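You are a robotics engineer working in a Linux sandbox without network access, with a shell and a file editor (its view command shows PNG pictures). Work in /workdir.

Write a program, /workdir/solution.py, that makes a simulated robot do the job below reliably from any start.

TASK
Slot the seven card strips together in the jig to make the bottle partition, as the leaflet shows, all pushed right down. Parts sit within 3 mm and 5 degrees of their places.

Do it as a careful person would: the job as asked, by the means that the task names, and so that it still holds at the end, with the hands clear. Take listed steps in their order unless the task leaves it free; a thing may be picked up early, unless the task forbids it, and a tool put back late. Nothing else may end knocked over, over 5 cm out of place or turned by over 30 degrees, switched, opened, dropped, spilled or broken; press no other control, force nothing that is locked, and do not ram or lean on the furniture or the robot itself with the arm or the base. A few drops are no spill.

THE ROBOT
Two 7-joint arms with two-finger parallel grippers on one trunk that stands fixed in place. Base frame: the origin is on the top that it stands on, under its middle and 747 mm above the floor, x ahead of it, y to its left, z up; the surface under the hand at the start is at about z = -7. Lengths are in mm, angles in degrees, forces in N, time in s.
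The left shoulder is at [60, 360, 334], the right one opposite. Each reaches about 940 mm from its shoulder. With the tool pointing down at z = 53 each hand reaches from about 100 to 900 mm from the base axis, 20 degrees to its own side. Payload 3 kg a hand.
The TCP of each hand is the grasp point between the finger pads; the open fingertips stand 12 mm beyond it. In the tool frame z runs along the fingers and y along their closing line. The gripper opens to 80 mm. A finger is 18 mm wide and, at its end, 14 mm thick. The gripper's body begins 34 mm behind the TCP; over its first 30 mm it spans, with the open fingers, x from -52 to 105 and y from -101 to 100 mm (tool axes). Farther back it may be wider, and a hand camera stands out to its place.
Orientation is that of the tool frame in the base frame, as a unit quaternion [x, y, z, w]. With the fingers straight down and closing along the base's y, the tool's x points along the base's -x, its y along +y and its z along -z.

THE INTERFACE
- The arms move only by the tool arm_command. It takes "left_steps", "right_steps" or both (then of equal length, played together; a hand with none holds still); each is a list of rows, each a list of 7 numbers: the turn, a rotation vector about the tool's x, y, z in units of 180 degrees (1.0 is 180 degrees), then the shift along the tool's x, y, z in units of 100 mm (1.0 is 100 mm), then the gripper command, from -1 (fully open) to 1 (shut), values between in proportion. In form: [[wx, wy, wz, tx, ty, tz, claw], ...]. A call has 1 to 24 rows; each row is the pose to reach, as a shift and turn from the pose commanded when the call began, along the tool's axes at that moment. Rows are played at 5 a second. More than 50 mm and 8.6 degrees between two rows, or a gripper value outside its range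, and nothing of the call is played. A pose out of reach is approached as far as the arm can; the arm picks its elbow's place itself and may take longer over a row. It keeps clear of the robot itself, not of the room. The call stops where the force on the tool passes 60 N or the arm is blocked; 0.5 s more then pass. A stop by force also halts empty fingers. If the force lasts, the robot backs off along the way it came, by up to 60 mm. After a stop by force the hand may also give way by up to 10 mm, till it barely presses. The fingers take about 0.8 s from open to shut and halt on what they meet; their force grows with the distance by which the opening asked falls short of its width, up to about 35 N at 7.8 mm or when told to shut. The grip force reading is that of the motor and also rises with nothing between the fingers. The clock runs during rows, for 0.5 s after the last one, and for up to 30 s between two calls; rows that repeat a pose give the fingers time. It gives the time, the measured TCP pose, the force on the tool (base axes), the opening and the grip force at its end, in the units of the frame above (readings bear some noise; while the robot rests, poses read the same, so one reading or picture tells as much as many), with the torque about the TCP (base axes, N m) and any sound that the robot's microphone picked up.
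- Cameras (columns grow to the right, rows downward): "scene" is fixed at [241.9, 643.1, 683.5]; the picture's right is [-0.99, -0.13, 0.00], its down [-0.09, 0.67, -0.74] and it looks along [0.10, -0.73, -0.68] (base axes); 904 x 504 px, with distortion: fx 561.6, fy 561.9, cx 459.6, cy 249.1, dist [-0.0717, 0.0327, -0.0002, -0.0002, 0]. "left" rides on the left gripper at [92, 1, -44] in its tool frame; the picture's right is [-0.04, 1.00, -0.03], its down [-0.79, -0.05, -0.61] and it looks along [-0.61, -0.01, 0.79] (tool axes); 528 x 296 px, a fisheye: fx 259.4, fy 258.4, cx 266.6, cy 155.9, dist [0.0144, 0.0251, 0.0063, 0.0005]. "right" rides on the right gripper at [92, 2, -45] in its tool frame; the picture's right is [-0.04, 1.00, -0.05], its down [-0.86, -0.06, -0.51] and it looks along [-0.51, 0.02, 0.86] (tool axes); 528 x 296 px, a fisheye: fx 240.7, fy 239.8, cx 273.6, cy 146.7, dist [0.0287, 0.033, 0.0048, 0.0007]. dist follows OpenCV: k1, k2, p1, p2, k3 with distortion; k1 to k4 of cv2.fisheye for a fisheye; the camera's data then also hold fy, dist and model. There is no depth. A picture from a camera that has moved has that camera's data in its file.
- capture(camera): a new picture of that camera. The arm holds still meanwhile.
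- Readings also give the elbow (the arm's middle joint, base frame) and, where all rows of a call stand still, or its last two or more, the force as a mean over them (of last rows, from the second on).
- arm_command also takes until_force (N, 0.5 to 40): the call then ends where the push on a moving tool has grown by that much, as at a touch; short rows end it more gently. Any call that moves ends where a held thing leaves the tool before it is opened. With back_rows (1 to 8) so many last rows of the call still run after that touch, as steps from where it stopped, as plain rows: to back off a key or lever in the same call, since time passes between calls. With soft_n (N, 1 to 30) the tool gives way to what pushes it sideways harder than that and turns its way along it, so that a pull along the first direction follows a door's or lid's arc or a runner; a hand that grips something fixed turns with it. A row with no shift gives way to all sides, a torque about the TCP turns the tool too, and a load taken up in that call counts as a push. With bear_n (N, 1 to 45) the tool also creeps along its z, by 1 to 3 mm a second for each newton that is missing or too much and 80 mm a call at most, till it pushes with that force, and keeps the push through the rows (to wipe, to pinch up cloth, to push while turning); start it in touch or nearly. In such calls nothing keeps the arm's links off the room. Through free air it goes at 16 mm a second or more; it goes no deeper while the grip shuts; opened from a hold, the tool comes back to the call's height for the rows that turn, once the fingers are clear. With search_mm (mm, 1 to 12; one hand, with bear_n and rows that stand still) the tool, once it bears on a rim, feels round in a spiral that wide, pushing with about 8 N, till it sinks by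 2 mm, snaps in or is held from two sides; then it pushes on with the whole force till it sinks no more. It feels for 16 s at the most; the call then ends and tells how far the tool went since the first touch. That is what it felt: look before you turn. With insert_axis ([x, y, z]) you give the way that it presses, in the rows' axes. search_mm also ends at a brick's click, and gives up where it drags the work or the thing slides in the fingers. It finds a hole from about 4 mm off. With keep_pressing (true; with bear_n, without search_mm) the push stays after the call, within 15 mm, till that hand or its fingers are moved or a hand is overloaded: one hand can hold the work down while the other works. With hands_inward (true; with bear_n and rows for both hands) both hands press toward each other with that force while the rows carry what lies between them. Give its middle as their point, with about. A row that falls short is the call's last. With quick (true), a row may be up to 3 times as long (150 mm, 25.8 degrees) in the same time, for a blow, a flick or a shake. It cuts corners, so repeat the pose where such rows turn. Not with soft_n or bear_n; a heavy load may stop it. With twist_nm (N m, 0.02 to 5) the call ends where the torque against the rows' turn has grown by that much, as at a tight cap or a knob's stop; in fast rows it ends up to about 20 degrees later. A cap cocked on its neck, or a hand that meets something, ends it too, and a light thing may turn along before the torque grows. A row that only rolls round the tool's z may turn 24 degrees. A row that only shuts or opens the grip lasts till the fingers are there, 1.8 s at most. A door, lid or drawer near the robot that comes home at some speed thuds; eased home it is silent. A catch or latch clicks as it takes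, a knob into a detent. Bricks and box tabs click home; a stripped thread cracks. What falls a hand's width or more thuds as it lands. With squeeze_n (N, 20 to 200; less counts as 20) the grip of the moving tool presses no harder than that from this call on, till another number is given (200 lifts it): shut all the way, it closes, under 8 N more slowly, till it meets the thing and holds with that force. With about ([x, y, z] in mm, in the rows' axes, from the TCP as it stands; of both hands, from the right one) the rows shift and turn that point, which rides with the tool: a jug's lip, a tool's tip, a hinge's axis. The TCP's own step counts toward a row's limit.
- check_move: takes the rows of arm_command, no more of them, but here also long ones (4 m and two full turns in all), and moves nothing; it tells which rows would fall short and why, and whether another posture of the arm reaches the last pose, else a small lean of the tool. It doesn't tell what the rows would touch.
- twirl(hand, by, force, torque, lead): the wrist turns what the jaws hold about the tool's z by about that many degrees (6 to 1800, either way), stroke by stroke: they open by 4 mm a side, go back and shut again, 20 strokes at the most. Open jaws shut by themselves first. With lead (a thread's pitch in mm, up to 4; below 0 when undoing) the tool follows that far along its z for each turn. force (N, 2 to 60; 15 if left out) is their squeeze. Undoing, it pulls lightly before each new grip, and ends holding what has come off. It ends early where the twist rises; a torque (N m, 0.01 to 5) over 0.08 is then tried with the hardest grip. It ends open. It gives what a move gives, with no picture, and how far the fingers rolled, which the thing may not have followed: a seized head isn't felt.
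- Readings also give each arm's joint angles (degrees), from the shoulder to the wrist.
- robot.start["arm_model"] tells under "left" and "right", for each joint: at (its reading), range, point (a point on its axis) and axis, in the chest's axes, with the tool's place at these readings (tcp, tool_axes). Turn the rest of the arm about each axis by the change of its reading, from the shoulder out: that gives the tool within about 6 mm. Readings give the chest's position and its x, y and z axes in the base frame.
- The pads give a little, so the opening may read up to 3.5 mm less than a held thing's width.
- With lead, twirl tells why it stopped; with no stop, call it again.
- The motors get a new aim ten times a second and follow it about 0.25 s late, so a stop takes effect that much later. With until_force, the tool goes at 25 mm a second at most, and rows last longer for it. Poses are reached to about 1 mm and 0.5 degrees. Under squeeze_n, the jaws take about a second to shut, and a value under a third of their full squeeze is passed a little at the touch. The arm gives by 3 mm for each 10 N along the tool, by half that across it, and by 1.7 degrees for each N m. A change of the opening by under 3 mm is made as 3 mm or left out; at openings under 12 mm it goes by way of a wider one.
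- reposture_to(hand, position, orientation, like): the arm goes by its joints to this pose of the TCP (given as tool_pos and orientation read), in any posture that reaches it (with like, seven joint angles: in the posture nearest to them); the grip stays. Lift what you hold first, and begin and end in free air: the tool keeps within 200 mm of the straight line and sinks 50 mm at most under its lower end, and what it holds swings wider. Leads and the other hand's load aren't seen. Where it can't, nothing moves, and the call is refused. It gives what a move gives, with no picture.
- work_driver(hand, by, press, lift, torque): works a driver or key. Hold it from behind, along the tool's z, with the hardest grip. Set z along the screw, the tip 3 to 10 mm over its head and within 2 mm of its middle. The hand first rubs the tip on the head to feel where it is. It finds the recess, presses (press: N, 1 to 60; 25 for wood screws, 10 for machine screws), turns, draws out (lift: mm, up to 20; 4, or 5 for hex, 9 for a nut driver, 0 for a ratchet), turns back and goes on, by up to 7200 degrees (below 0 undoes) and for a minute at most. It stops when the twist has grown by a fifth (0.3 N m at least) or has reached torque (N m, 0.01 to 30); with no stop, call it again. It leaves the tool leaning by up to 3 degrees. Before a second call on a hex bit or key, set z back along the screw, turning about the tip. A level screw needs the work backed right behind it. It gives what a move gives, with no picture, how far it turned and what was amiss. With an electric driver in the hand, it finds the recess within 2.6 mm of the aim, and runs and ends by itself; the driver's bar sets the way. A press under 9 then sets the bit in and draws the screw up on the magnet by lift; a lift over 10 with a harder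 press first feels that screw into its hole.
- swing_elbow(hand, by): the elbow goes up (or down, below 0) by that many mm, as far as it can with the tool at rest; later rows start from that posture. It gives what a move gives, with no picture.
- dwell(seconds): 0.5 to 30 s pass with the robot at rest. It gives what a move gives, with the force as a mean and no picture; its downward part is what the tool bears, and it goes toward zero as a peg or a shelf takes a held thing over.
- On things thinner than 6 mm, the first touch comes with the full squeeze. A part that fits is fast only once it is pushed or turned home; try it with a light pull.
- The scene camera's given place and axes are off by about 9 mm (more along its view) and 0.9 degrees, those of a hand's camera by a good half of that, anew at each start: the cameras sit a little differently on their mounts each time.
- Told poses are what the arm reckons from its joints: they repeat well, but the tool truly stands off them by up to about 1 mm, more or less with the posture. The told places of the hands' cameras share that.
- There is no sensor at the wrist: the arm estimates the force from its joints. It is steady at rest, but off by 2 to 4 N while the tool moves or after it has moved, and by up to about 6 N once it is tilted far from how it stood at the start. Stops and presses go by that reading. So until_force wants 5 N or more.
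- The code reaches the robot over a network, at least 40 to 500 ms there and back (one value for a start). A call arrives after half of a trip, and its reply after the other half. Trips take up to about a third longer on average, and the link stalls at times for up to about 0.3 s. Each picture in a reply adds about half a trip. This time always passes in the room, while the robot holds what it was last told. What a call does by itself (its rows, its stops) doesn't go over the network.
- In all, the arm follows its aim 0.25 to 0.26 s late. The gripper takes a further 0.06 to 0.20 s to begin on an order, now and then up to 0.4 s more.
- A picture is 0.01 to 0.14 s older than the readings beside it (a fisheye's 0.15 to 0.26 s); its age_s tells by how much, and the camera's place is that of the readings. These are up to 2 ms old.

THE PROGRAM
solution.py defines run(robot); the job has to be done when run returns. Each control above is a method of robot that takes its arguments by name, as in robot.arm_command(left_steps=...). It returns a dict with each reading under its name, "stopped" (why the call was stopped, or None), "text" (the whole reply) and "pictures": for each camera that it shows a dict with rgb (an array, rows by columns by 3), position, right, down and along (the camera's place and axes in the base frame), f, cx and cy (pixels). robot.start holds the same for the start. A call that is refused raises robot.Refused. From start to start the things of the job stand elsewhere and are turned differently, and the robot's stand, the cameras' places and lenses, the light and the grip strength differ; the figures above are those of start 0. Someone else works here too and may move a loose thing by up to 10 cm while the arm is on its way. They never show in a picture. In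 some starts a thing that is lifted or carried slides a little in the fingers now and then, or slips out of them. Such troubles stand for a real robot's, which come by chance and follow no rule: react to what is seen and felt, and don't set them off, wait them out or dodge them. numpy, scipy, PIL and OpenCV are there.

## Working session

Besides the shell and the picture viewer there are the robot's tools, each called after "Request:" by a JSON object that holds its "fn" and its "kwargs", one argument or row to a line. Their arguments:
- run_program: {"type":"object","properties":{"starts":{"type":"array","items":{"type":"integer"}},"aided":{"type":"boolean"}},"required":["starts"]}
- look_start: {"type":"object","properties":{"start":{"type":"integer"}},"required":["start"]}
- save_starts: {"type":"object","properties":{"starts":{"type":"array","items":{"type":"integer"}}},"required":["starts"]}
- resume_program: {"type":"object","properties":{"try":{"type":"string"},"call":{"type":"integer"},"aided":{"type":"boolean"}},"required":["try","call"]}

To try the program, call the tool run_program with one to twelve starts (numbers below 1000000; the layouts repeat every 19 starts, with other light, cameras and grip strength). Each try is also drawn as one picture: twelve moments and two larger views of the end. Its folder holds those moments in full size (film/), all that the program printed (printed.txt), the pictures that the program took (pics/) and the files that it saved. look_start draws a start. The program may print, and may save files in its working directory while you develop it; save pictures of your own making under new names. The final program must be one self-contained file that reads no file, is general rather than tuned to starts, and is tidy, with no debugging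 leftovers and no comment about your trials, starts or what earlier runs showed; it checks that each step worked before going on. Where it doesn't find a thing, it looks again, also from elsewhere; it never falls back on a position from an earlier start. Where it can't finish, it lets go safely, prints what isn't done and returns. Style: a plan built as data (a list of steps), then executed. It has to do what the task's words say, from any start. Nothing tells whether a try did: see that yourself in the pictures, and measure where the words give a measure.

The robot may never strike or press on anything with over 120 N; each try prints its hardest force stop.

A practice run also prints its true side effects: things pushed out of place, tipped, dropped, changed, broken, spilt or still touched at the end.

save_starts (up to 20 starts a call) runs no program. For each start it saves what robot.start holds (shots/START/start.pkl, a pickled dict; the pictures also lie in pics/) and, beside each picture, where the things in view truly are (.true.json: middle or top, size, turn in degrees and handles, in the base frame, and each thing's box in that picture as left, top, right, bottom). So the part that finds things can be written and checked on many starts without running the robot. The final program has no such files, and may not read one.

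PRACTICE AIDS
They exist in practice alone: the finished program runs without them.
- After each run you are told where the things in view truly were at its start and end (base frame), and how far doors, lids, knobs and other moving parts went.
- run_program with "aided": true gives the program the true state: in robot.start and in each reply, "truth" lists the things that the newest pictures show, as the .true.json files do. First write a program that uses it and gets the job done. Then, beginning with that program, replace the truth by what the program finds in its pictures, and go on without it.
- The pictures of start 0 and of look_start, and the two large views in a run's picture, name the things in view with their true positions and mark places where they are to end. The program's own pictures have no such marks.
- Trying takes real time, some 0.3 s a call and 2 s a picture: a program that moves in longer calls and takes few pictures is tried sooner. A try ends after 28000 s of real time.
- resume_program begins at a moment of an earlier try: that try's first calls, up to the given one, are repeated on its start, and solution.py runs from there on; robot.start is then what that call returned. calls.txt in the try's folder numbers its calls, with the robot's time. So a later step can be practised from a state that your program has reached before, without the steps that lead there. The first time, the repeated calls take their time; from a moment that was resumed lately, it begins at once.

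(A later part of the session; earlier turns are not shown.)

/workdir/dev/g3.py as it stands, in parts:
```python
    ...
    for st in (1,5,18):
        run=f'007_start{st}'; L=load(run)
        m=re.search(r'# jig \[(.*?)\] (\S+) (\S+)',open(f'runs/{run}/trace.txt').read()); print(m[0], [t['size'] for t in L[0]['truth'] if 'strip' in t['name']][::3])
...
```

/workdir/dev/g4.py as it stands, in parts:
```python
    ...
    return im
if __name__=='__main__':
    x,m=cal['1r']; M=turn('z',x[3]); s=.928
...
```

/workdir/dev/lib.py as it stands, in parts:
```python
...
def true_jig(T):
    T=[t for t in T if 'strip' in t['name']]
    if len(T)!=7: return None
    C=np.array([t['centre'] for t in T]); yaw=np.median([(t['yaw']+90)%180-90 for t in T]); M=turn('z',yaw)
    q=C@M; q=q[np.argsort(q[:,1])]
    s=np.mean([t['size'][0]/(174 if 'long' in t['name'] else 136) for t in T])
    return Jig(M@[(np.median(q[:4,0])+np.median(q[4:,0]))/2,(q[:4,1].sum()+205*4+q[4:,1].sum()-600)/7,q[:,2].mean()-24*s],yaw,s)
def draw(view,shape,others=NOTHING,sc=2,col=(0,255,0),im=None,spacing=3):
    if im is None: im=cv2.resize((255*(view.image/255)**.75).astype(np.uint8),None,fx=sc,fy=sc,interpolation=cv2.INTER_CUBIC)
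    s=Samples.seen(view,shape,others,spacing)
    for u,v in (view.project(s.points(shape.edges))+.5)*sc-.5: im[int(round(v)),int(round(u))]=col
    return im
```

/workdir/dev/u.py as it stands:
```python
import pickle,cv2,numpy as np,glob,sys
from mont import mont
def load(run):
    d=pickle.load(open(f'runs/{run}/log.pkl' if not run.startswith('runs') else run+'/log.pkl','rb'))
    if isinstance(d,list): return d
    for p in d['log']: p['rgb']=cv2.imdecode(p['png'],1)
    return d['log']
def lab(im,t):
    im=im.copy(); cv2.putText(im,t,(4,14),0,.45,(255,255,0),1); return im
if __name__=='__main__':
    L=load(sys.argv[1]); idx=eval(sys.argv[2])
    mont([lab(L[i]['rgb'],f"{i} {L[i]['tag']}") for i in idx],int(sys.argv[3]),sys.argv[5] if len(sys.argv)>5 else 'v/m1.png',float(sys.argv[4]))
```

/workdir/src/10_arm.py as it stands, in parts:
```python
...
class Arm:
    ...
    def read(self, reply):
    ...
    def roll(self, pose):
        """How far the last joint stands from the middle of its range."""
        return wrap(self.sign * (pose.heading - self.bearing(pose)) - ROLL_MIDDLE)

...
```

View /workdir/v/m1.png

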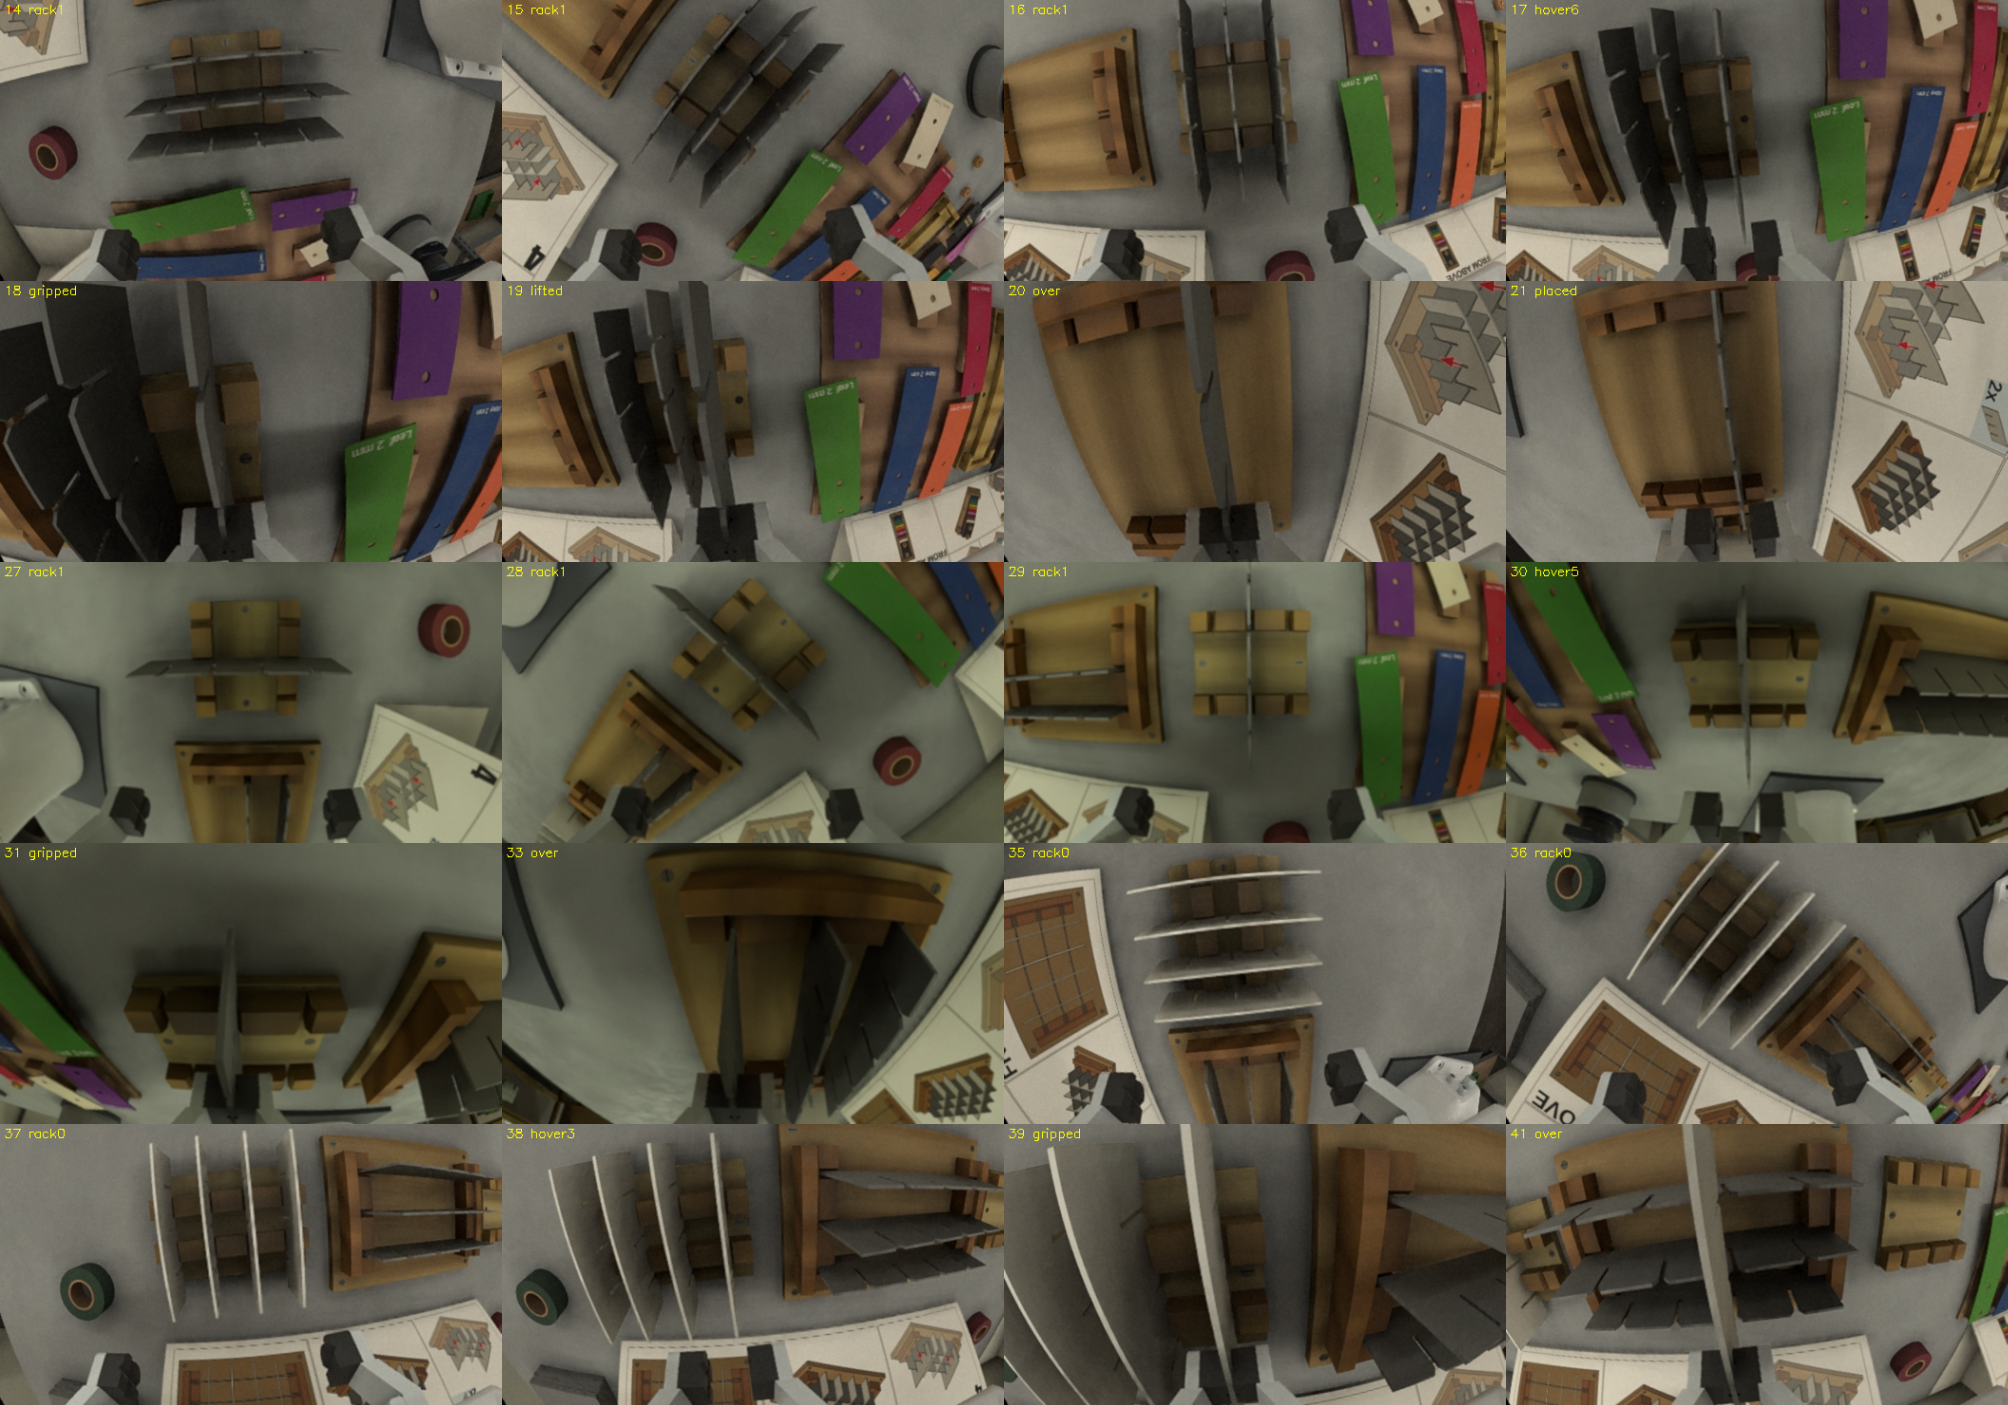

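View /workdir/v/m2.png

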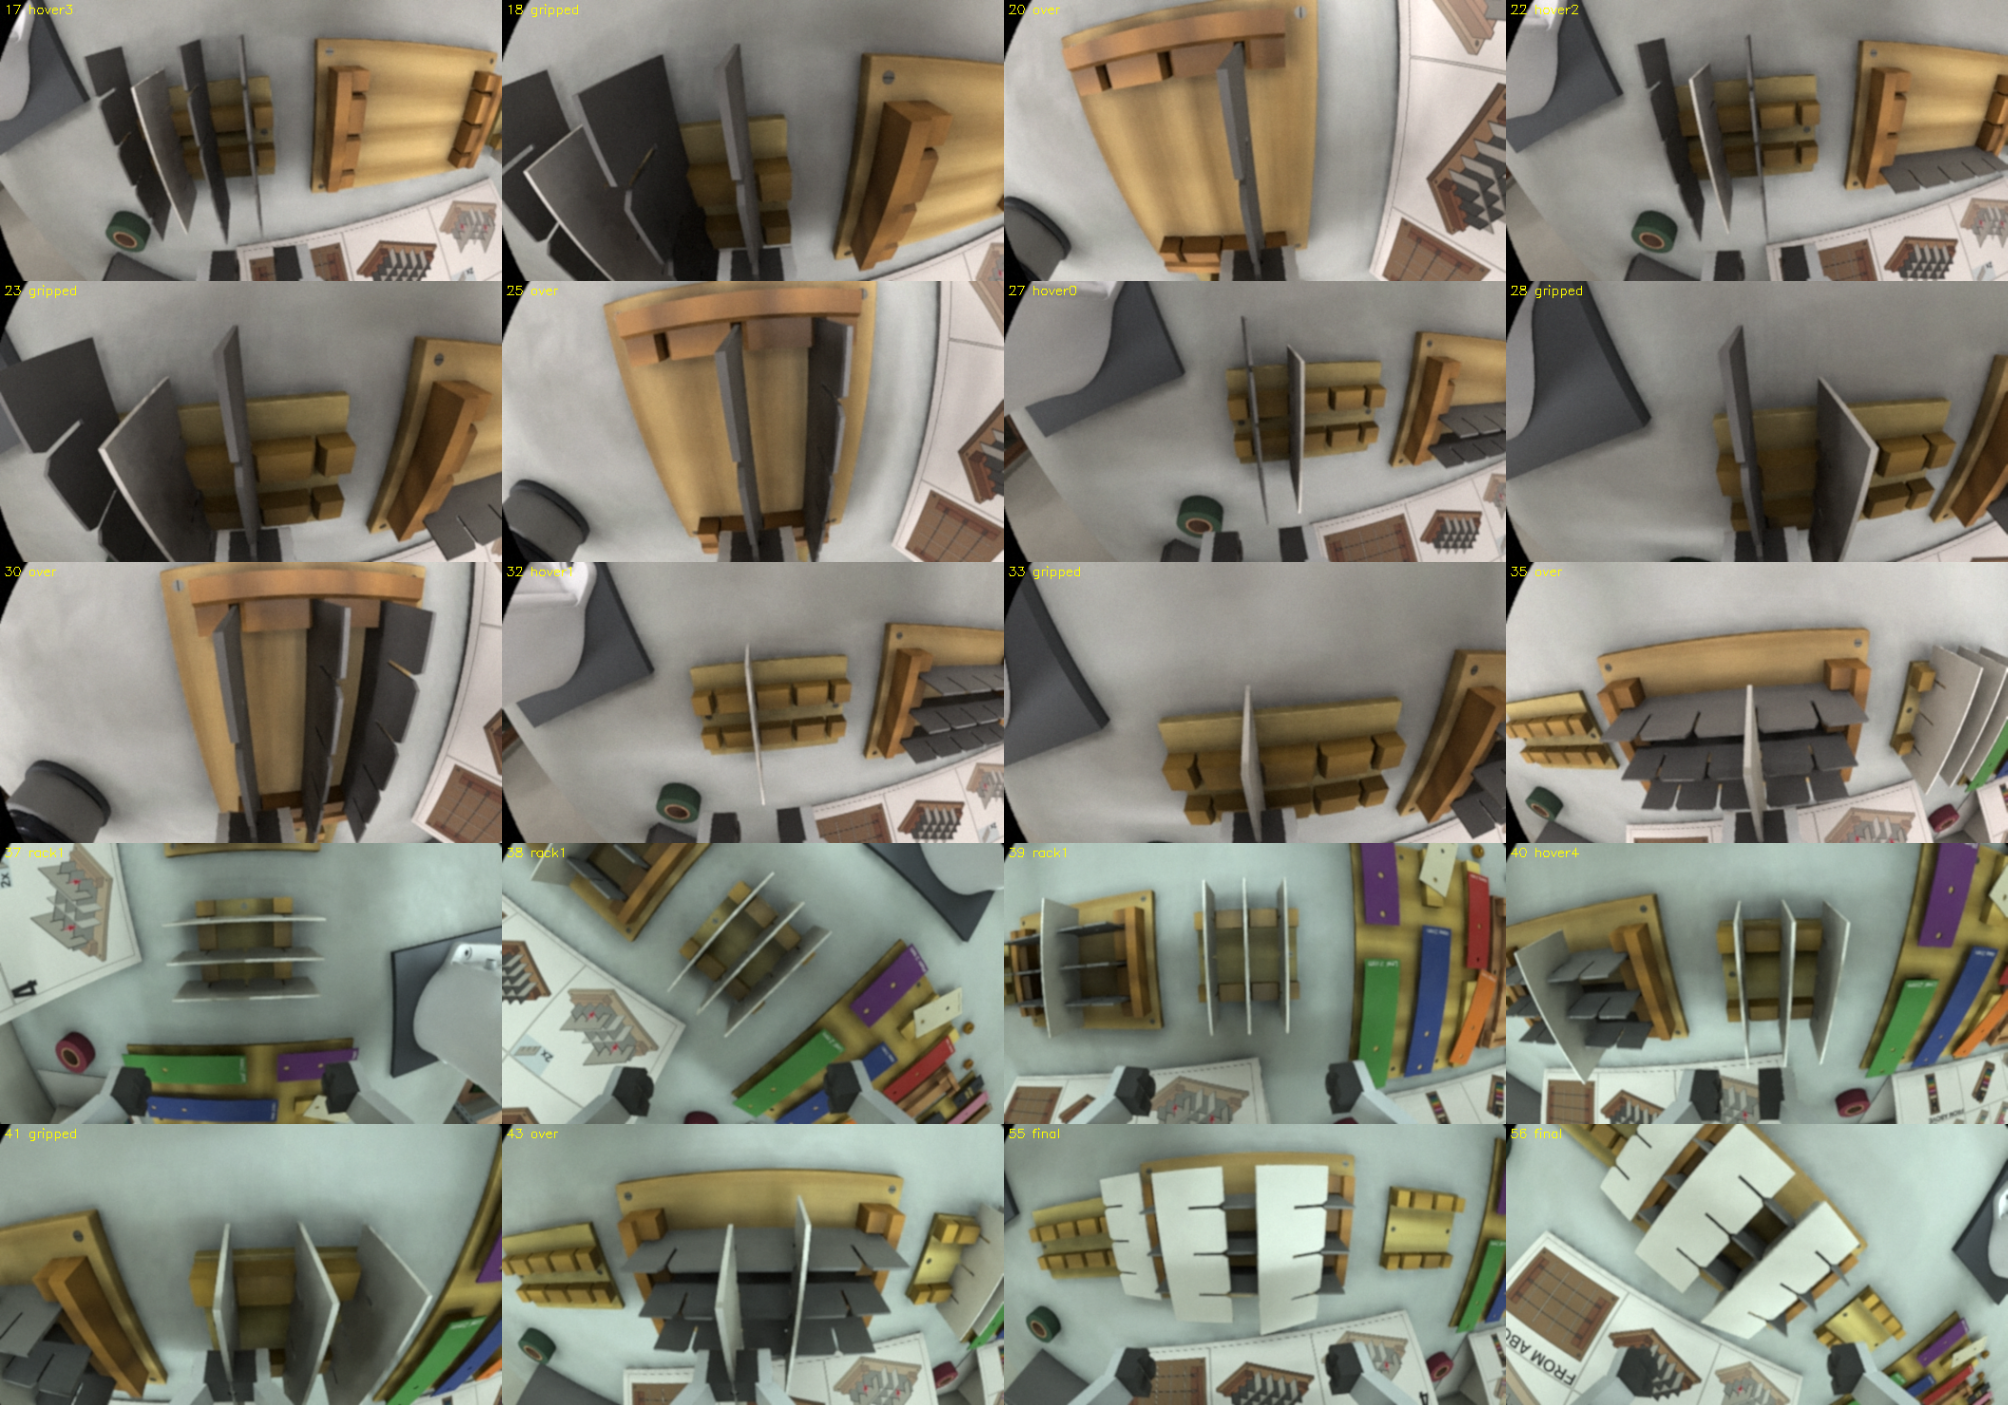

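```bash
cd /workdir && mkdir -p old && cp -r src old/src1 && cat > src/00_head.py <<'E'
"""Slot seven card strips together in a jig to make a bottle partition."""
import itertools
from dataclasses import dataclass, replace
from functools import cached_property

import cv2
import numpy as np
from scipy.ndimage import gaussian_filter1d
from scipy.spatial.transform import Rotation

UP = np.array([0.0, 0.0, 1.0])


class Trouble(Exception):
    """A step did not work out."""


def turn(axes, degrees):
    return Rotation.from_euler(axes, degrees, degrees=True).as_matrix()


def spin(vector):
    return Rotation.from_rotvec(vector, degrees=True).as_matrix()


def spin_of(matrix):
    return Rotation.from_matrix(matrix).as_rotvec(degrees=True)


def wrap(degrees):
    return (degrees + 180.0) % 360.0 - 180.0


def norm(vectors):
    return np.linalg.norm(vectors, axis=-1)


def around(reach, step):
    """Even steps to both sides of zero."""
    return step * np.arange(-(reach // step), reach // step + 1)


def grid(*ranges):
    """Every combination of the given values, one to a row."""
    return np.stack(np.meshgrid(*ranges, indexing="ij"), -1).reshape(-1, len(ranges)).astype(float)


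@dataclass(frozen=True, eq=False)
class Frame:
    """Where a thing is: its origin, its axes as columns, and its size against nominal."""
    at: np.ndarray
    axes: np.ndarray
    scale: float = 1.0

    @classmethod
    def level(cls, at, yaw=0.0, scale=1.0):
        return cls(np.array(at, float), turn("z", yaw), scale)

    @property
    def yaw(self):
        return np.degrees(np.arctan2(self.axes[1, 0], self.axes[0, 0]))

    @property
    def inverse(self):
        return Frame(-self.at @ self.axes / self.scale, self.axes.T, 1.0 / self.scale)

    def point(self, own):
        return self.at + self.scale * np.asarray(own, float) @ self.axes.T

    def __matmul__(self, inner):
        return Frame(self.point(inner.at), self.axes @ inner.axes, self.scale * inner.scale)

    def nudged(self, change, pivot=(0.0, 0.0, 0.0)):
        """Shifted by three numbers and turned by three more, in its own axes and about its own point."""
        axes = spin(change[3:])
        return self @ Frame(np.add(change[:3], pivot) - axes @ pivot, axes)

    def change_to(self, other):
        step = self.inverse @ other
        return np.concatenate([step.at, spin_of(step.axes)])
E
cat > src/20_view.py <<'E'


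# ---------------------------------------------------------------- shapes, in mm at nominal size

@dataclass(frozen=True, eq=False)
class Shape:
    """A body as its edges (n, 2, 3) and as convex blocks, each a set of planes (k, 4)."""
    edges: np.ndarray
    blocks: tuple

    def __add__(self, other):
        return Shape(np.concatenate([self.edges, other.edges]), self.blocks + other.blocks)

    def placed(self, frame):
        def move(planes):
            normals = planes[:, :3] @ frame.axes.T
            return np.column_stack([normals, frame.scale * planes[:, 3] + normals @ frame.at])
        return Shape(frame.point(self.edges), tuple(map(move, self.blocks)))

    def hides(self, eye, points, margin=-0.05):
        """Which points lie behind the body (grown by the margin) as seen from the eye."""
        hidden = np.zeros(len(points), bool)
        for planes in self.blocks:
            room = planes[:, 3] + margin - planes[:, :3] @ eye
            rate = (points - eye) @ planes[:, :3].T
            share = room / np.where(np.abs(rate) < 1e-9, 1e-9, rate)
            enter = np.where(rate <= -1e-9, share, 0.0).max(1)
            leave = np.where(rate > -1e-9, share, 1.0).min(1)
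            hidden |= np.maximum(enter, 0.0) < np.minimum(leave, 1.0)
        return hidden


NOTHING = Shape(np.zeros((0, 2, 3)), ())


def prism(outline, axis, low, high):
    """An outline in the two other axes, drawn out along one axis. It hides what its hull hides."""
    outline = np.array(outline, float)
    low, high = sorted((low, high))
    first, second = np.insert(outline, axis, low, 1), np.insert(outline, axis, high, 1)
    edges = np.concatenate([np.stack(pair, 1) for pair in (
        (first, np.roll(first, -1, 0)), (second, np.roll(second, -1, 0)), (first, second))])
    hull = outline[cv2.convexHull(outline.astype(np.float32), returnPoints=False)[:, 0]]
    sides = np.roll(hull, -1, 0) - hull
    normals = np.column_stack([sides[:, 1], -sides[:, 0]]) / norm(sides)[:, None]
    normals *= np.sign(np.sum(normals * (hull - hull.mean(0)), 1))[:, None]
    walls = np.column_stack([np.insert(normals, axis, 0.0, 1), np.sum(normals * hull, 1)])
    caps = [[*np.eye(3)[axis], high], [*-np.eye(3)[axis], -low]]
    return Shape(edges, (np.vstack([walls, caps]),))


def box(xs, ys, zs):
    return prism([(xs[0], ys[0]), (xs[1], ys[0]), (xs[1], ys[1]), (xs[0], ys[1])], 2, *zs)


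def dots(edges, counts):
    """So many points on each edge, and the edges' directions there."""
    edge = np.repeat(np.arange(len(counts)), counts)
    share = (np.arange(len(edge)) - (np.cumsum(counts) - counts)[edge] + 0.5) / counts[edge]
    ways = edges[edge, 1] - edges[edge, 0]
    return edges[edge, 0] + share[:, None] * ways, ways / norm(ways)[:, None]


PITCH, HEIGHT, CARD = 38.0, 56.0, 2.0
LENGTH = {"long": 174.0, "short": 136.0}
SLOTS = {"long": (-57.0, -19.0, 19.0, 57.0), "short": (-38.0, 0.0, 38.0)}
PLATE = np.array([79.6, 109.8])          # half the jig's width and length
TABLE_Z, RACK_Z, WALL_Z = -12.0, -3.5, 24.3      # against the jig's floor


def jig_shape():
    """The jig: a plate with a wall and a comb at each end. The long strips run along its y."""
    shape = box((-PLATE[0], PLATE[0]), (-PLATE[1], PLATE[1]), (TABLE_Z, 0.0))
    wall = np.array([(87.5, 0), (101, 0), (101, WALL_Z), (89.9, WALL_Z), (87.5, 20.2)])
    teeth = (np.array([(1.4, 0), (36.6, 0), (36.6, 16.2), (34.2, 20.2), (3.8, 20.2), (1.4, 16.2)]),
             np.array([(39.4, 0), (57.9, 0), (57.9, 20.2), (41.8, 20.2), (39.4, 16.2)]))
    for end in (1, -1):
        shape += prism(wall * [end, 1], 0, -57.9, 57.9)
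        for tooth, side in itertools.product(teeth, (1, -1)):
            shape += prism(tooth * [side, 1], 1, 73.0 * end, 87.5 * end)
    return shape


def strip_shape(kind, thickness=CARD):
    """An upright strip about its middle: x along it, y through it."""
    half, top = LENGTH[kind] / 2, HEIGHT / 2
    notch = [(-4.6, top), (-1.3, top - 5), (-1.3, 0), (1.3, 0), (1.3, top - 5), (4.6, top)]
    outline = [(-half, top), *[(slot + x, z) for slot in SLOTS[kind] for x, z in notch],
               (half, top), (half, -top), (-half, -top)]
    return prism(np.array(outline) * [1, 1 if kind == "long" else -1], 1, -thickness / 2, thickness / 2)


def finger_shape(gap):
    """Both fingers in the tool's frame, a little oversize."""
    side = np.array([(-0.5, 14), (16, 14), (48, -30), (48, -60), (-0.5, -60)]) + [gap / 2, 0]
    return prism(side, 0, -12, 12) + prism(side * [-1, 1], 0, -12, 12)


JIG = jig_shape()
STRIPS = {kind: strip_shape(kind) for kind in LENGTH}
E
cat > src/30_parts.py <<'E'


# ---------------------------------------------------------------- pictures and edges

def told_camera(picture):
    return Frame(np.array(picture["position"], float),
                 np.column_stack([picture[key] for key in ("right", "down", "along")]))


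class View:
    """A picture with its camera's frame, and the fingers that stand in its way."""

    def __init__(self, picture, camera, fingers=NOTHING):
        self.picture, self.camera, self.fingers = picture, camera, fingers

    @cached_property
    def image(self):
        """The picture with its dark parts lifted."""
        return 16.0 * np.sqrt(self.picture["rgb"].astype(np.float32) + 16.0)

    @cached_property
    def grain(self):
        """At each pixel, how clearly an edge runs there and which way, as a vector at twice its angle."""
        smooth = cv2.GaussianBlur(self.image, None, 0.7)
        du, dv = (cv2.Scharr(smooth, -1, *order) / 32.0 for order in ((1, 0), (0, 1)))
        moments = np.dstack([(du * du - dv * dv).sum(-1), 2 * (du * dv).sum(-1), (du * du + dv * dv).sum(-1)])
        moments = cv2.GaussianBlur(moments, None, 0.7)
        busy = cv2.dilate(moments[..., 2], np.ones((5, 5)))
        return moments[..., :2] / (0.75 * moments[..., 2] + 0.25 * busy + 6.0)[..., None]

    def project(self, points):
        x, y, z = np.moveaxis(((points - self.camera.at) @ self.camera.axes).astype(points.dtype), -1, 0)
        lens, k = self.picture, self.picture["dist"]
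        radius = np.sqrt(x * x + y * y) + 1e-6
        angle = np.arctan2(radius, z)
        if lens["model"] == "fisheye":
            square = np.minimum(angle, 1.4) ** 2
            out = angle * (1 + square * (k[0] + square * (k[1] + square * (k[2] + square * k[3]))))
        else:
            slope = np.tan(np.minimum(angle, 1.4))
            square = np.minimum(slope, 1.2) ** 2
            out = slope * (1 + square * (k[0] + square * (k[1] + square * k[4])))
        return np.stack([lens["cx"] + lens["f"] * out * x / radius, lens["cy"] + lens["fy"] * out * y / radius], -1)

    def shows(self, pixels, margin=3.0):
        height, width = self.image.shape[:2]
        u, v = pixels[..., 0], pixels[..., 1]
        inside = (u > margin) & (u < width - 1 - margin) & (v > margin) & (v < height - 1 - margin)
        return inside & (np.hypot(u - self.picture["cx"], v - self.picture["cy"]) < self.picture["f"])

    def trace(self, points, ways):
        """Where edge points lie in the picture, and the edges' normals there."""
        pixels = self.project(points)
        du, dv = np.moveaxis(self.project(points + 0.5 * ways) - pixels, -1, 0)
        size = np.sqrt(du * du + dv * dv) + 1e-6
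        return pixels, np.stack([-dv / size, du / size], -1)

    def clearness(self, points, ways):
        """How well the picture bears out edges through these points: 1 at best, about 0 by chance."""
        pixels, normals = self.trace(points, ways)
        (u, v), (first, second) = np.moveaxis(normals, -1, 0), np.moveaxis(look_up(self.grain, pixels), -1, 0)
        return first * (u * u - v * v) + second * 2 * u * v

    def sample(self, shape, frame, others=NOTHING, spacing=4.0):
        """Points some pixels apart, in the shape's own frame, on all of its edges that the view shows."""
        ends = self.project(frame.point(shape.edges))
        points, ways = dots(shape.edges, np.minimum(norm(ends[:, 1] - ends[:, 0]) / spacing + 0.3, 120).astype(int))
        there = frame.point(points)
        seen = self.shows(self.project(there))
        seen &= ~shape.placed(frame).hides(self.camera.at, there)
        seen &= ~(others + self.fingers).hides(self.camera.at, there, 0.5)
        return points[seen], ways[seen]

    def colour_steps(self, pixels, normals, reach):
        """The colour step near each expected edge point: where it is, and how sure."""
        offsets = around(reach + 2.5, 0.5)
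        along = np.stack([normals[:, 1], -normals[:, 0]], -1)
        across = pixels[:, None] + offsets[:, None] * normals[:, None]
        colours = np.mean([look_up(self.image, across + k * along[:, None]) for k in (-1.3, 0.0, 1.3)], axis=0)
        offset, height = peak(2.0 * norm(gaussian_filter1d(colours, 1.2, axis=1, order=1)), offsets, reach)
        return pixels + offset[:, None] * normals, np.clip((height - 2.0) / 6.0, 0.0, 1.0)


def look_up(image, pixels):
    flat = pixels.reshape(-1, 2).astype(np.float32)
    rows = np.resize(flat, (len(flat) // 512 + 1, 512, 2))
    found = cv2.remap(image, rows, None, cv2.INTER_LINEAR, borderMode=cv2.BORDER_REPLICATE)
    return found.reshape(-1, image.shape[2])[:len(flat)].reshape(*pixels.shape[:-1], image.shape[2])


def peak(strength, offsets, reach):
    """The best peak of each row of edge strengths, nearer ones preferred: its offset and height."""
    before, middle, after = strength[:, :-2], strength[:, 1:-1], strength[:, 2:]
    inner = offsets[1:-1]
    worth = np.sqrt(middle) * np.exp(-0.5 * (inner / (0.7 * reach)) ** 2)
    worth *= (middle >= before) & (middle > after) & (np.abs(inner) <= reach)
    best = np.arange(len(strength)), worth.argmax(1)
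    bend = np.minimum(before[best] - 2 * middle[best] + after[best], -1e-9)
    fine = np.clip(0.5 * (before[best] - after[best]) / bend, -0.5, 0.5)
    return inner[best[1]] + fine * (offsets[1] - offsets[0]), middle[best] * (worth[best] > 0)


def settle(misses, weights, values, spread, tolerance, rounds):
    """Robust least squares for values that are expected near zero. Returns them with their covariance."""
    for _ in range(rounds):
        now = misses(values)
        slopes = np.column_stack([(misses(values + 1e-3 * step) - now) / 1e-3 for step in np.diag(spread)])
        trust = weights / (1.0 + (now / tolerance) ** 2) ** 2
        doubt = np.linalg.inv(slopes.T @ (slopes * trust[:, None]) + np.eye(len(values)))
        values = values - spread * (doubt @ (slopes.T @ (trust * now) + values / spread))
    return values, doubt * np.outer(spread, spread)


@dataclass(frozen=True, eq=False)
class Fit:
    frame: Frame
    doubt: np.ndarray        # covariance of the frame's six numbers
    support: float           # the share of the edges in view that the pictures show there


def fit_shape(views, shape, guess, spread, reaches, others=NOTHING, pivot=(0.0, 0.0, 0.0)):
    """Move the shape from the guess till its edges lie on those of the pictures."""
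    def misses(values):
        frame = guess.nudged(values, pivot)
        return np.concatenate([np.sum((view.project(frame.point(points)) - found) * normals, 1)
                               for view, points, normals, found, _ in matches])

    def match(view, frame, reach):
        points, ways = view.sample(shape, frame, others)
        pixels, normals = view.trace(frame.point(points), ways @ frame.axes.T)
        return view, points, normals, *view.colour_steps(pixels, normals, reach)

    change = np.zeros(6)
    for reach in reaches:
        matches = [match(view, guess.nudged(change, pivot), reach) for view in views]
        weights = np.concatenate([sure for *_, sure in matches])
        change, doubt = settle(misses, weights, change, np.array(spread, float), reach / 2, 2)
    support = np.sum(weights * (np.abs(misses(change)) < 0.8)) / max(len(weights), 30)
    return Fit(guess.nudged(change, pivot), doubt, support)


def rate(view, points, ways, guess, changes, pivot=(0.0, 0.0, 0.0)):
    """The mean clearness of the edge points for each change to the guess."""
    worth = np.zeros(len(changes))
    turns, which = np.unique(changes[:, 3:], axis=0, return_inverse=True)
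    for number, vector in enumerate(turns):
        frame = guess.nudged([0.0, 0.0, 0.0, *vector], pivot)
        rows = np.flatnonzero(which.ravel() == number)
        for part in np.array_split(rows, len(rows) // 1000 + 1):
            there = frame.point(points) + (changes[part, :3] @ guess.axes.T)[:, None]
            worth[part] = view.clearness(np.float32(there), np.float32(ways @ frame.axes.T)).sum(1)
    return worth / max(len(points), 1)
E
cat > src/40_jig.py <<'E'


# ---------------------------------------------------------------- finding the jig

def spot_jig(picture, middle, reach, cell, scales=(0.97,)):
    """The best wood-coloured rectangle of the jig's size on the table about a point, if there is one."""
    view, steps = View(picture, told_camera(picture)), around(reach, cell)
    ground = middle + grid(steps, steps, 0).reshape(len(steps), -1, 3)
    pixels = view.project(ground)
    shown = view.shows(pixels)
    if shown.mean() < 0.02:
        return None
    colours = look_up(picture["rgb"], pixels) + 4.0
    tints = colours / colours.sum(-1, keepdims=True)
    red, green, blue = np.moveaxis(tints / np.median(tints[shown], 0), -1, 0)
    hue = (green - blue) / np.maximum(red - blue, 1e-3)
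    wood = np.clip((red - blue) / (red + blue) / 0.1 - 0.8, 0.0, 1.0) * (hue > 0.15) * (hue < 1.0) * shown
    near = around(170.0, cell)
    window = grid(near, near).reshape(len(near), -1, 2)
    best, jig = 0.45, None
    for scale, yaw in itertools.product(scales, around(88.0, 2.0)):
        outside = (np.abs(window @ turn("z", yaw)[:2, :2]) - scale * PLATE).max(-1)
        plate, rim = outside < 0.0, (outside >= 0.0) & (outside < 25.0)
        worth = cv2.filter2D(wood, -1, plate / plate.sum() - rim / rim.sum(), borderType=cv2.BORDER_CONSTANT)
        if worth.max() > best:
            best, jig = worth.max(), Frame.level(ground[np.unravel_index(worth.argmax(), worth.shape)], yaw, scale)
    return jig


class Eye:
    """A hand's camera. From views of the jig it learns both its own mount and where the jig is for its arm."""
    SPREAD = np.array([15, 15, 15, 0.05, 0.05, 4, 5, 5, 5, 0.5, 0.5, 0.5, 0.06])      # jig, mount, size
    ARM_DOUBT = np.diag([0.35, 0.35, 0.35, 0.05, 0.05, 0.05]) ** 2

    def __init__(self, jig):
        self.first_guess = self.jig = jig
        self.values = np.zeros(len(self.SPREAD))
        self.sightings = []

    def frames(self, values, told):
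        """The jig in the base frame, and the camera in the jig's frame."""
        jig = self.first_guess.nudged(values[:6])
        jig = replace(jig, scale=jig.scale + values[12])
        return jig, jig.inverse @ told.nudged(values[6:12])

    def view(self, picture, tool, gap):
        camera = self.frames(self.values, told_camera(picture))[1]
        return View(picture, camera, finger_shape(gap).placed(self.jig.inverse @ tool))

    def learn(self, view, others=NOTHING):
        """Take in one more view of the jig. False if the view doesn't show it."""
        home = Frame.level([0, 0, 0])
        shifts = grid(around(16.0, 1.0), around(16.0, 1.0), 0, 0, 0, 0)
        worth = rate(view, *view.sample(JIG, home, others, 8.0), home, shifts)
        fit = fit_shape([view], JIG, home.nudged(shifts[worth.argmax()]), (5, 5, 12, 1, 1, 2), (6, 4, 3, 2, 1.5), others)
        if fit.support < 0.3:
            return False
        sharpness = np.linalg.cholesky(np.linalg.inv(fit.doubt + self.ARM_DOUBT)).T
        self.sightings.append((told_camera(view.picture), fit.frame.inverse @ view.camera, sharpness))
        for tolerance in (100.0, 5.0):
            self.values, _ = settle(self.misses, 1.0, self.values, self.SPREAD, tolerance, 2)
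        self.jig = self.frames(self.values, view.camera)[0]
        self.last = fit
        return True

    def misses(self, values):
        home = Frame.level([0, 0, 0])
        return np.concatenate([
            sharpness @ home.change_to(seen @ replace(self.frames(values, told)[1], scale=seen.scale).inverse)
            for told, seen, sharpness in self.sightings])
E
python3 - <<'E'
s=open('/workdir/dev/lib.py').read()
s=s.replace("return Jig(M@","return Frame.level(M@")
s=s[:s.index('def draw')]+'''def draw(view,shape,frame,others=NOTHING,sc=2,col=(0,255,0),im=None,spacing=3):
    if im is None: im=cv2.resize((255*(view.picture['rgb']/255)**.7).astype(np.uint8),None,fx=sc,fy=sc,interpolation=cv2.INTER_CUBIC)
    p,_=view.sample(shape,frame,others,spacing)
    for u,v in (view.project(frame.point(p))+.5)*sc-.5: im[int(round(v)),int(round(u))]=col
    return im
def tool(p):
    r=p['read']; s=p['side']; return Frame(np.array(r[s+'_tool_pos']),Rotation.from_quat(r[s+'_orientation']).as_matrix()), r[s+'_finger_gap']
HOME=Frame.level([0,0,0])
'''
open('/workdir/dev/lib.py','w').write(s)
E
cat > dev/t1.py <<'E'
exec(open('/workdir/dev/lib.py').read())
def eyes(run,verbose=True):
    L=load(run); out={}
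    tj=true_jig(L[0]['truth'])
    j0=spot_jig(L[0],np.array([350,0,5.]),700,6)
    for side in ('left','right'):
        P=[p for p in L if p['side']==side and p['tag']=='jig']
        j=spot_jig(P[0],j0.at,260,3,(.9,.95,1.,1.05)); e=Eye(j)
        for p in P+[p for p in L[:22] if p['side']==side and p['tag'][:4] in('rack','hove')]:
            t0=time.time(); ok=e.learn(e.view(p,*tool(p)))
            if verbose: print(side[0],p['tag'],ok,'%.2f'%e.last.support,HOME.change_to(e.last.frame),'|',e.jig.at-tj.at,'%.2f %.3f'%(e.jig.yaw-tj.yaw,e.jig.scale/tj.scale),'t%.1f'%(time.time()-t0))
        if verbose: print(e.values[6:12],np.abs(e.misses(e.values)).reshape(-1,6).max(1))
        out[side]=e
    return L,out
if __name__=='__main__':
    for st in (1,5,18): eyes(f'007_start{st}')
E
python3 dev/t1.py
```

```text
l jig True 0.75 [ 0.11 -1.58  2.55  0.27 -0.01 -0.48] | [1.93 4.32 1.15] 0.52 0.975 t0.1
l jig True 0.77 [ 1.58 -3.37  0.47  0.71  0.18  0.24] | [-0.46  0.38 -0.31] 0.78 0.991 t0.1
l jig True 0.73 [ 0.23  0.59 -0.83 -0.45 -0.03 -0.  ] | [-0.29  0.52 -0.04] 0.75 0.999 t0.1
l jig True 0.76 [ 0.69 -0.14 -0.2  -0.02  0.16  0.1 ] | [-0.11  0.33 -0.28] 0.67 0.999 t0.1
l jig True 0.68 [ 0.3  -0.73 -0.   -0.02  0.07 -0.22] | [-0.09  0.27  0.37] 0.58 0.999 t0.1
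l jig True 0.81 [-1.31 -0.09 -0.15 -0.07 -0.19 -0.2 ] | [-0.28  0.06 -0.35] 0.62 0.999 t0.1
l jig True 0.72 [ 0.47  0.16 -0.26  0.09  0.22  0.14] | [-0.2   0.15 -0.51] 0.59 1.001 t0.1
[-2.15 -2.96 -5.47 -0.16 -0.43 -0.11] [0.71 2.22 1.13 1.74 1.84 2.25 1.5 ]
r jig True 0.88 [-0.31 -0.33 -0.71 -0.16  0.62  0.39] | [ 0.37 -5.53  0.11] -0.61 0.968 t0.1
r jig True 0.88 [ 4.32  2.74 -1.13 -0.12  0.23 -0.11] | [-0.86  1.18 -2.7 ] -0.42 0.996 t0.1
r jig True 0.83 [-0.39 -1.93 -0.12  0.16  0.04 -0.01] | [-0.27  0.22 -0.76] -0.45 0.996 t0.1
r jig True 0.86 [ 0.04 -0.08 -0.58  0.16  0.13 -0.07] | [-0.22  0.23 -0.9 ] -0.45 0.999 t0.1
r jig True 0.87 [-0.12  0.54  0.57 -0.03  0.29  0.11] | [-0.26  0.23 -0.23] -0.22 0.997 t0.1
r jig True 0.91 [-0.   -0.29  0.1   0.11  0.06  0.15] | [-0.3   0.17 -0.22] -0.25 0.997 t0.1
r jig True 0.89 [-0.03 -0.06  0.1  -0.08  0.18  0.07] | [-0.32  0.17 -0.22] -0.18 0.996 t0.1
r rack1 True 0.30 [16.    1.18 -0.29 -0.01 -0.   -0.01] | [-0.32  0.17 -0.28] -0.25 1.002 t0.1
r rack1 True 0.84 [-1.72 -0.33 -0.15 -0.33  0.33 -0.21] | [-0.34  0.18 -0.26] 0.12 1.001 t0.1
r rack1 True 0.90 [-0.17 -0.16 -0.09  0.07  0.1   0.05] | [-0.36  0.17 -0.23] 0.14 1.001 t0.1
r hover4 True 0.88 [ 0.11 -0.14 -0.07 -0.04  0.13 -0.06] | [-0.36  0.16 -0.19] 0.12 1.001 t0.1
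[ 5.52  0.63 -8.32 -0.59  0.33 -0.71] [0.49 1.38 0.75 1.42 1.06 1.16 0.71 3.44 1.07 0.57 0.6 ]
l jig True 0.78 [-0.95 -0.16 -1.63  0.25  0.27 -0.71] | [ 2.92 -2.95  0.43] 0.30 1.004 t0.1
l jig True 0.70 [-3.51  0.23  1.39  0.18  0.44  0.12] | [-0.32  0.84  1.25] 0.10 0.994 t0.1
l jig True 0.89 [-0.61 -0.67  1.52 -1.25  0.09 -0.06] | [-0.42  0.57  0.39] 0.23 0.996 t0.1
l jig True 0.74 [-0.03 -0.91  0.09 -0.29 -0.12 -0.  ] | [-0.34 -0.42 -1.03] 0.28 1.003 t0.1
l jig True 0.76 [-0.04 -0.23 -0.07 -0.09  0.03 -0.13] | [-0.34 -0.45 -0.9 ] 0.26 1.003 t0.1
l jig True 0.77 [ 0.24  0.47 -0.2  -0.15  0.17 -0.11] | [-0.42 -0.18 -0.41] 0.26 1.001 t0.1
[ 3.2  -3.16  1.18 -0.35 -0.28 -0.04] [0.86 2.66 2.51 1.34 0.98 1.11]
r jig True 0.90 [ 0.24 -1.93  0.7  -0.38 -0.2  -0.82] | [ 2.37 -2.81  1.13] 0.19 1.008 t0.1
r jig True 0.85 [ 0.94  2.31  0.92 -0.09  0.12 -0.07] | [ 0.32 -1.61  2.86] 0.27 1.005 t0.1
r jig True 0.81 [ 1.18  2.62  0.05  0.11  0.07 -0.05] | [-0.76 -0.07 -0.13] 0.19 1.007 t0.1
r jig True 0.84 [ 0.79  0.15  0.44 -0.03 -0.11 -0.03] | [-0.55  0.13 -0.35] 0.32 1.007 t0.1
r jig True 0.86 [ 0.57 -0.01 -0.11  0.04  0.06  0.04] | [-0.34  0.27 -0.38] 0.36 1.002 t0.1
r jig True 0.85 [-0.28  0.01  0.06 -0.14  0.14  0.06] | [-0.36  0.36 -0.51] 0.28 1.001 t0.1
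r jig True 0.89 [-0.2  -0.27 -0.08 -0.1  -0.    0.09] | [-0.45  0.28 -0.55] 0.33 1.001 t0.1
r rack1 True 0.30 [-0.34  0.09  1.94  0.01 -0.02 -0.24] | [-0.37  0.29 -0.43] 0.32 0.999 t0.1
r rack1 True 0.85 [ 0.47 -0.37  0.33 -0.56  0.32 -0.12] | [-0.35  0.34 -0.44] 0.23 0.998 t0.1
r rack1 True 0.89 [ 0.05 -0.29 -0.2  -0.25 -0.05  0.06] | [-0.34  0.34 -0.48] 0.24 0.998 t0.1
r hover6 True 0.90 [-0.62 -0.51  0.69 -0.71  0.32 -0.34] | [-0.34  0.33 -0.54] 0.26 0.998 t0.1
[ 2.86 -3.1   3.69  0.18  0.36 -0.01] [0.54 0.77 1.04 0.97 0.62 0.94 1.09 0.31 1.46 1.52 1.81]
l jig True 0.56 [ 2.61 -0.72 -3.58 -1.3  -0.07 -0.57] | [-0.92 -2.09  2.  ] 0.41 1.009 t0.1
l jig True 0.88 [-0.16  2.08 -4.76  0.66  0.03  0.06] | [ -1.6   -7.36 -14.07] 0.57 1.091 t0.1
l jig True 0.87 [-4.88  9.33 -1.54 -0.48 -0.11 -0.11] | [ 1.52 -1.05 -3.05] 0.48 1.081 t0.1
l jig True 0.83 [-1.93 -2.02 -0.77 -0.42  0.12  0.01] | [ 0.3  -0.93 -1.79] 0.59 1.069 t0.1
l jig True 0.79 [ 0.12 -0.1   0.21  0.02  0.09 -0.11] | [ 0.3  -0.94 -1.62] 0.50 1.068 t0.1
l jig True 0.88 [-0.    1.06 -0.46  0.03  0.17 -0.03] | [ 0.09 -0.55 -1.62] 0.54 1.064 t0.1
l jig True 0.87 [-0.62  0.29 -0.38  0.12  0.09 -0.07] | [-0.1  -0.45 -1.44] 0.44 1.060 t0.1
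l rack0 True 0.95 [-0.97 12.2   0.31  0.88 -0.09 -0.02] | [-0.12 -0.41 -1.23] 0.20 1.003 t0.1
l rack0 True 0.80 [-0.55  0.77  0.98  0.89  0.22  0.19] | [-0.14 -0.42 -1.25] 0.16 1.001 t0.1
l rack0 True 0.80 [-0.35  0.31 -0.33  0.17 -0.06 -0.1 ] | [-0.16 -0.42 -1.15] 0.12 1.001 t0.1
l hover3 True 0.82 [-0.54  0.47  0.14  0.25  0.3   0.1 ] | [-0.21 -0.43 -1.41] 0.11 1.001 t0.1
[ 1.98 -0.05  0.28 -0.07  0.19  0.1 ] [11.96  1.36  1.32  1.63  1.15  0.76  0.63  2.13  2.01  0.92  1.79]
r jig True 0.87 [-0.33  1.23  1.77 -0.26  0.08 -0.76] | [ 0.12 -5.24  4.04] 0.25 0.966 t0.1
r jig True 0.85 [ 1.31  1.44 -0.76 -0.24  0.17 -0.05] | [-0.36 -1.72  0.54] 0.25 0.991 t0.1
r jig True 0.87 [ 0.75  1.24 -0.44  0.35  0.32 -0.04] | [-0.56 -0.82 -1.03] -0.02 0.997 t0.1
r jig True 0.85 [ 0.13 -0.03 -0.48  0.04  0.17 -0.1 ] | [-0.5  -0.8  -1.17] 0.03 1.000 t0.1
r jig True 0.82 [ 0.05  0.13 -0.13 -0.1   0.06  0.04] | [-0.48 -0.78 -1.1 ] 0.09 1.000 t0.1
r jig True 0.89 [ 0.06  0.07 -0.11 -0.04  0.04  0.09] | [-0.46 -0.78 -1.09] 0.04 1.001 t0.1
[ 4.5  -1.69 -4.07 -0.15  0.06  0.19] [0.52 0.94 1.34 1.34 0.43 0.81]
```

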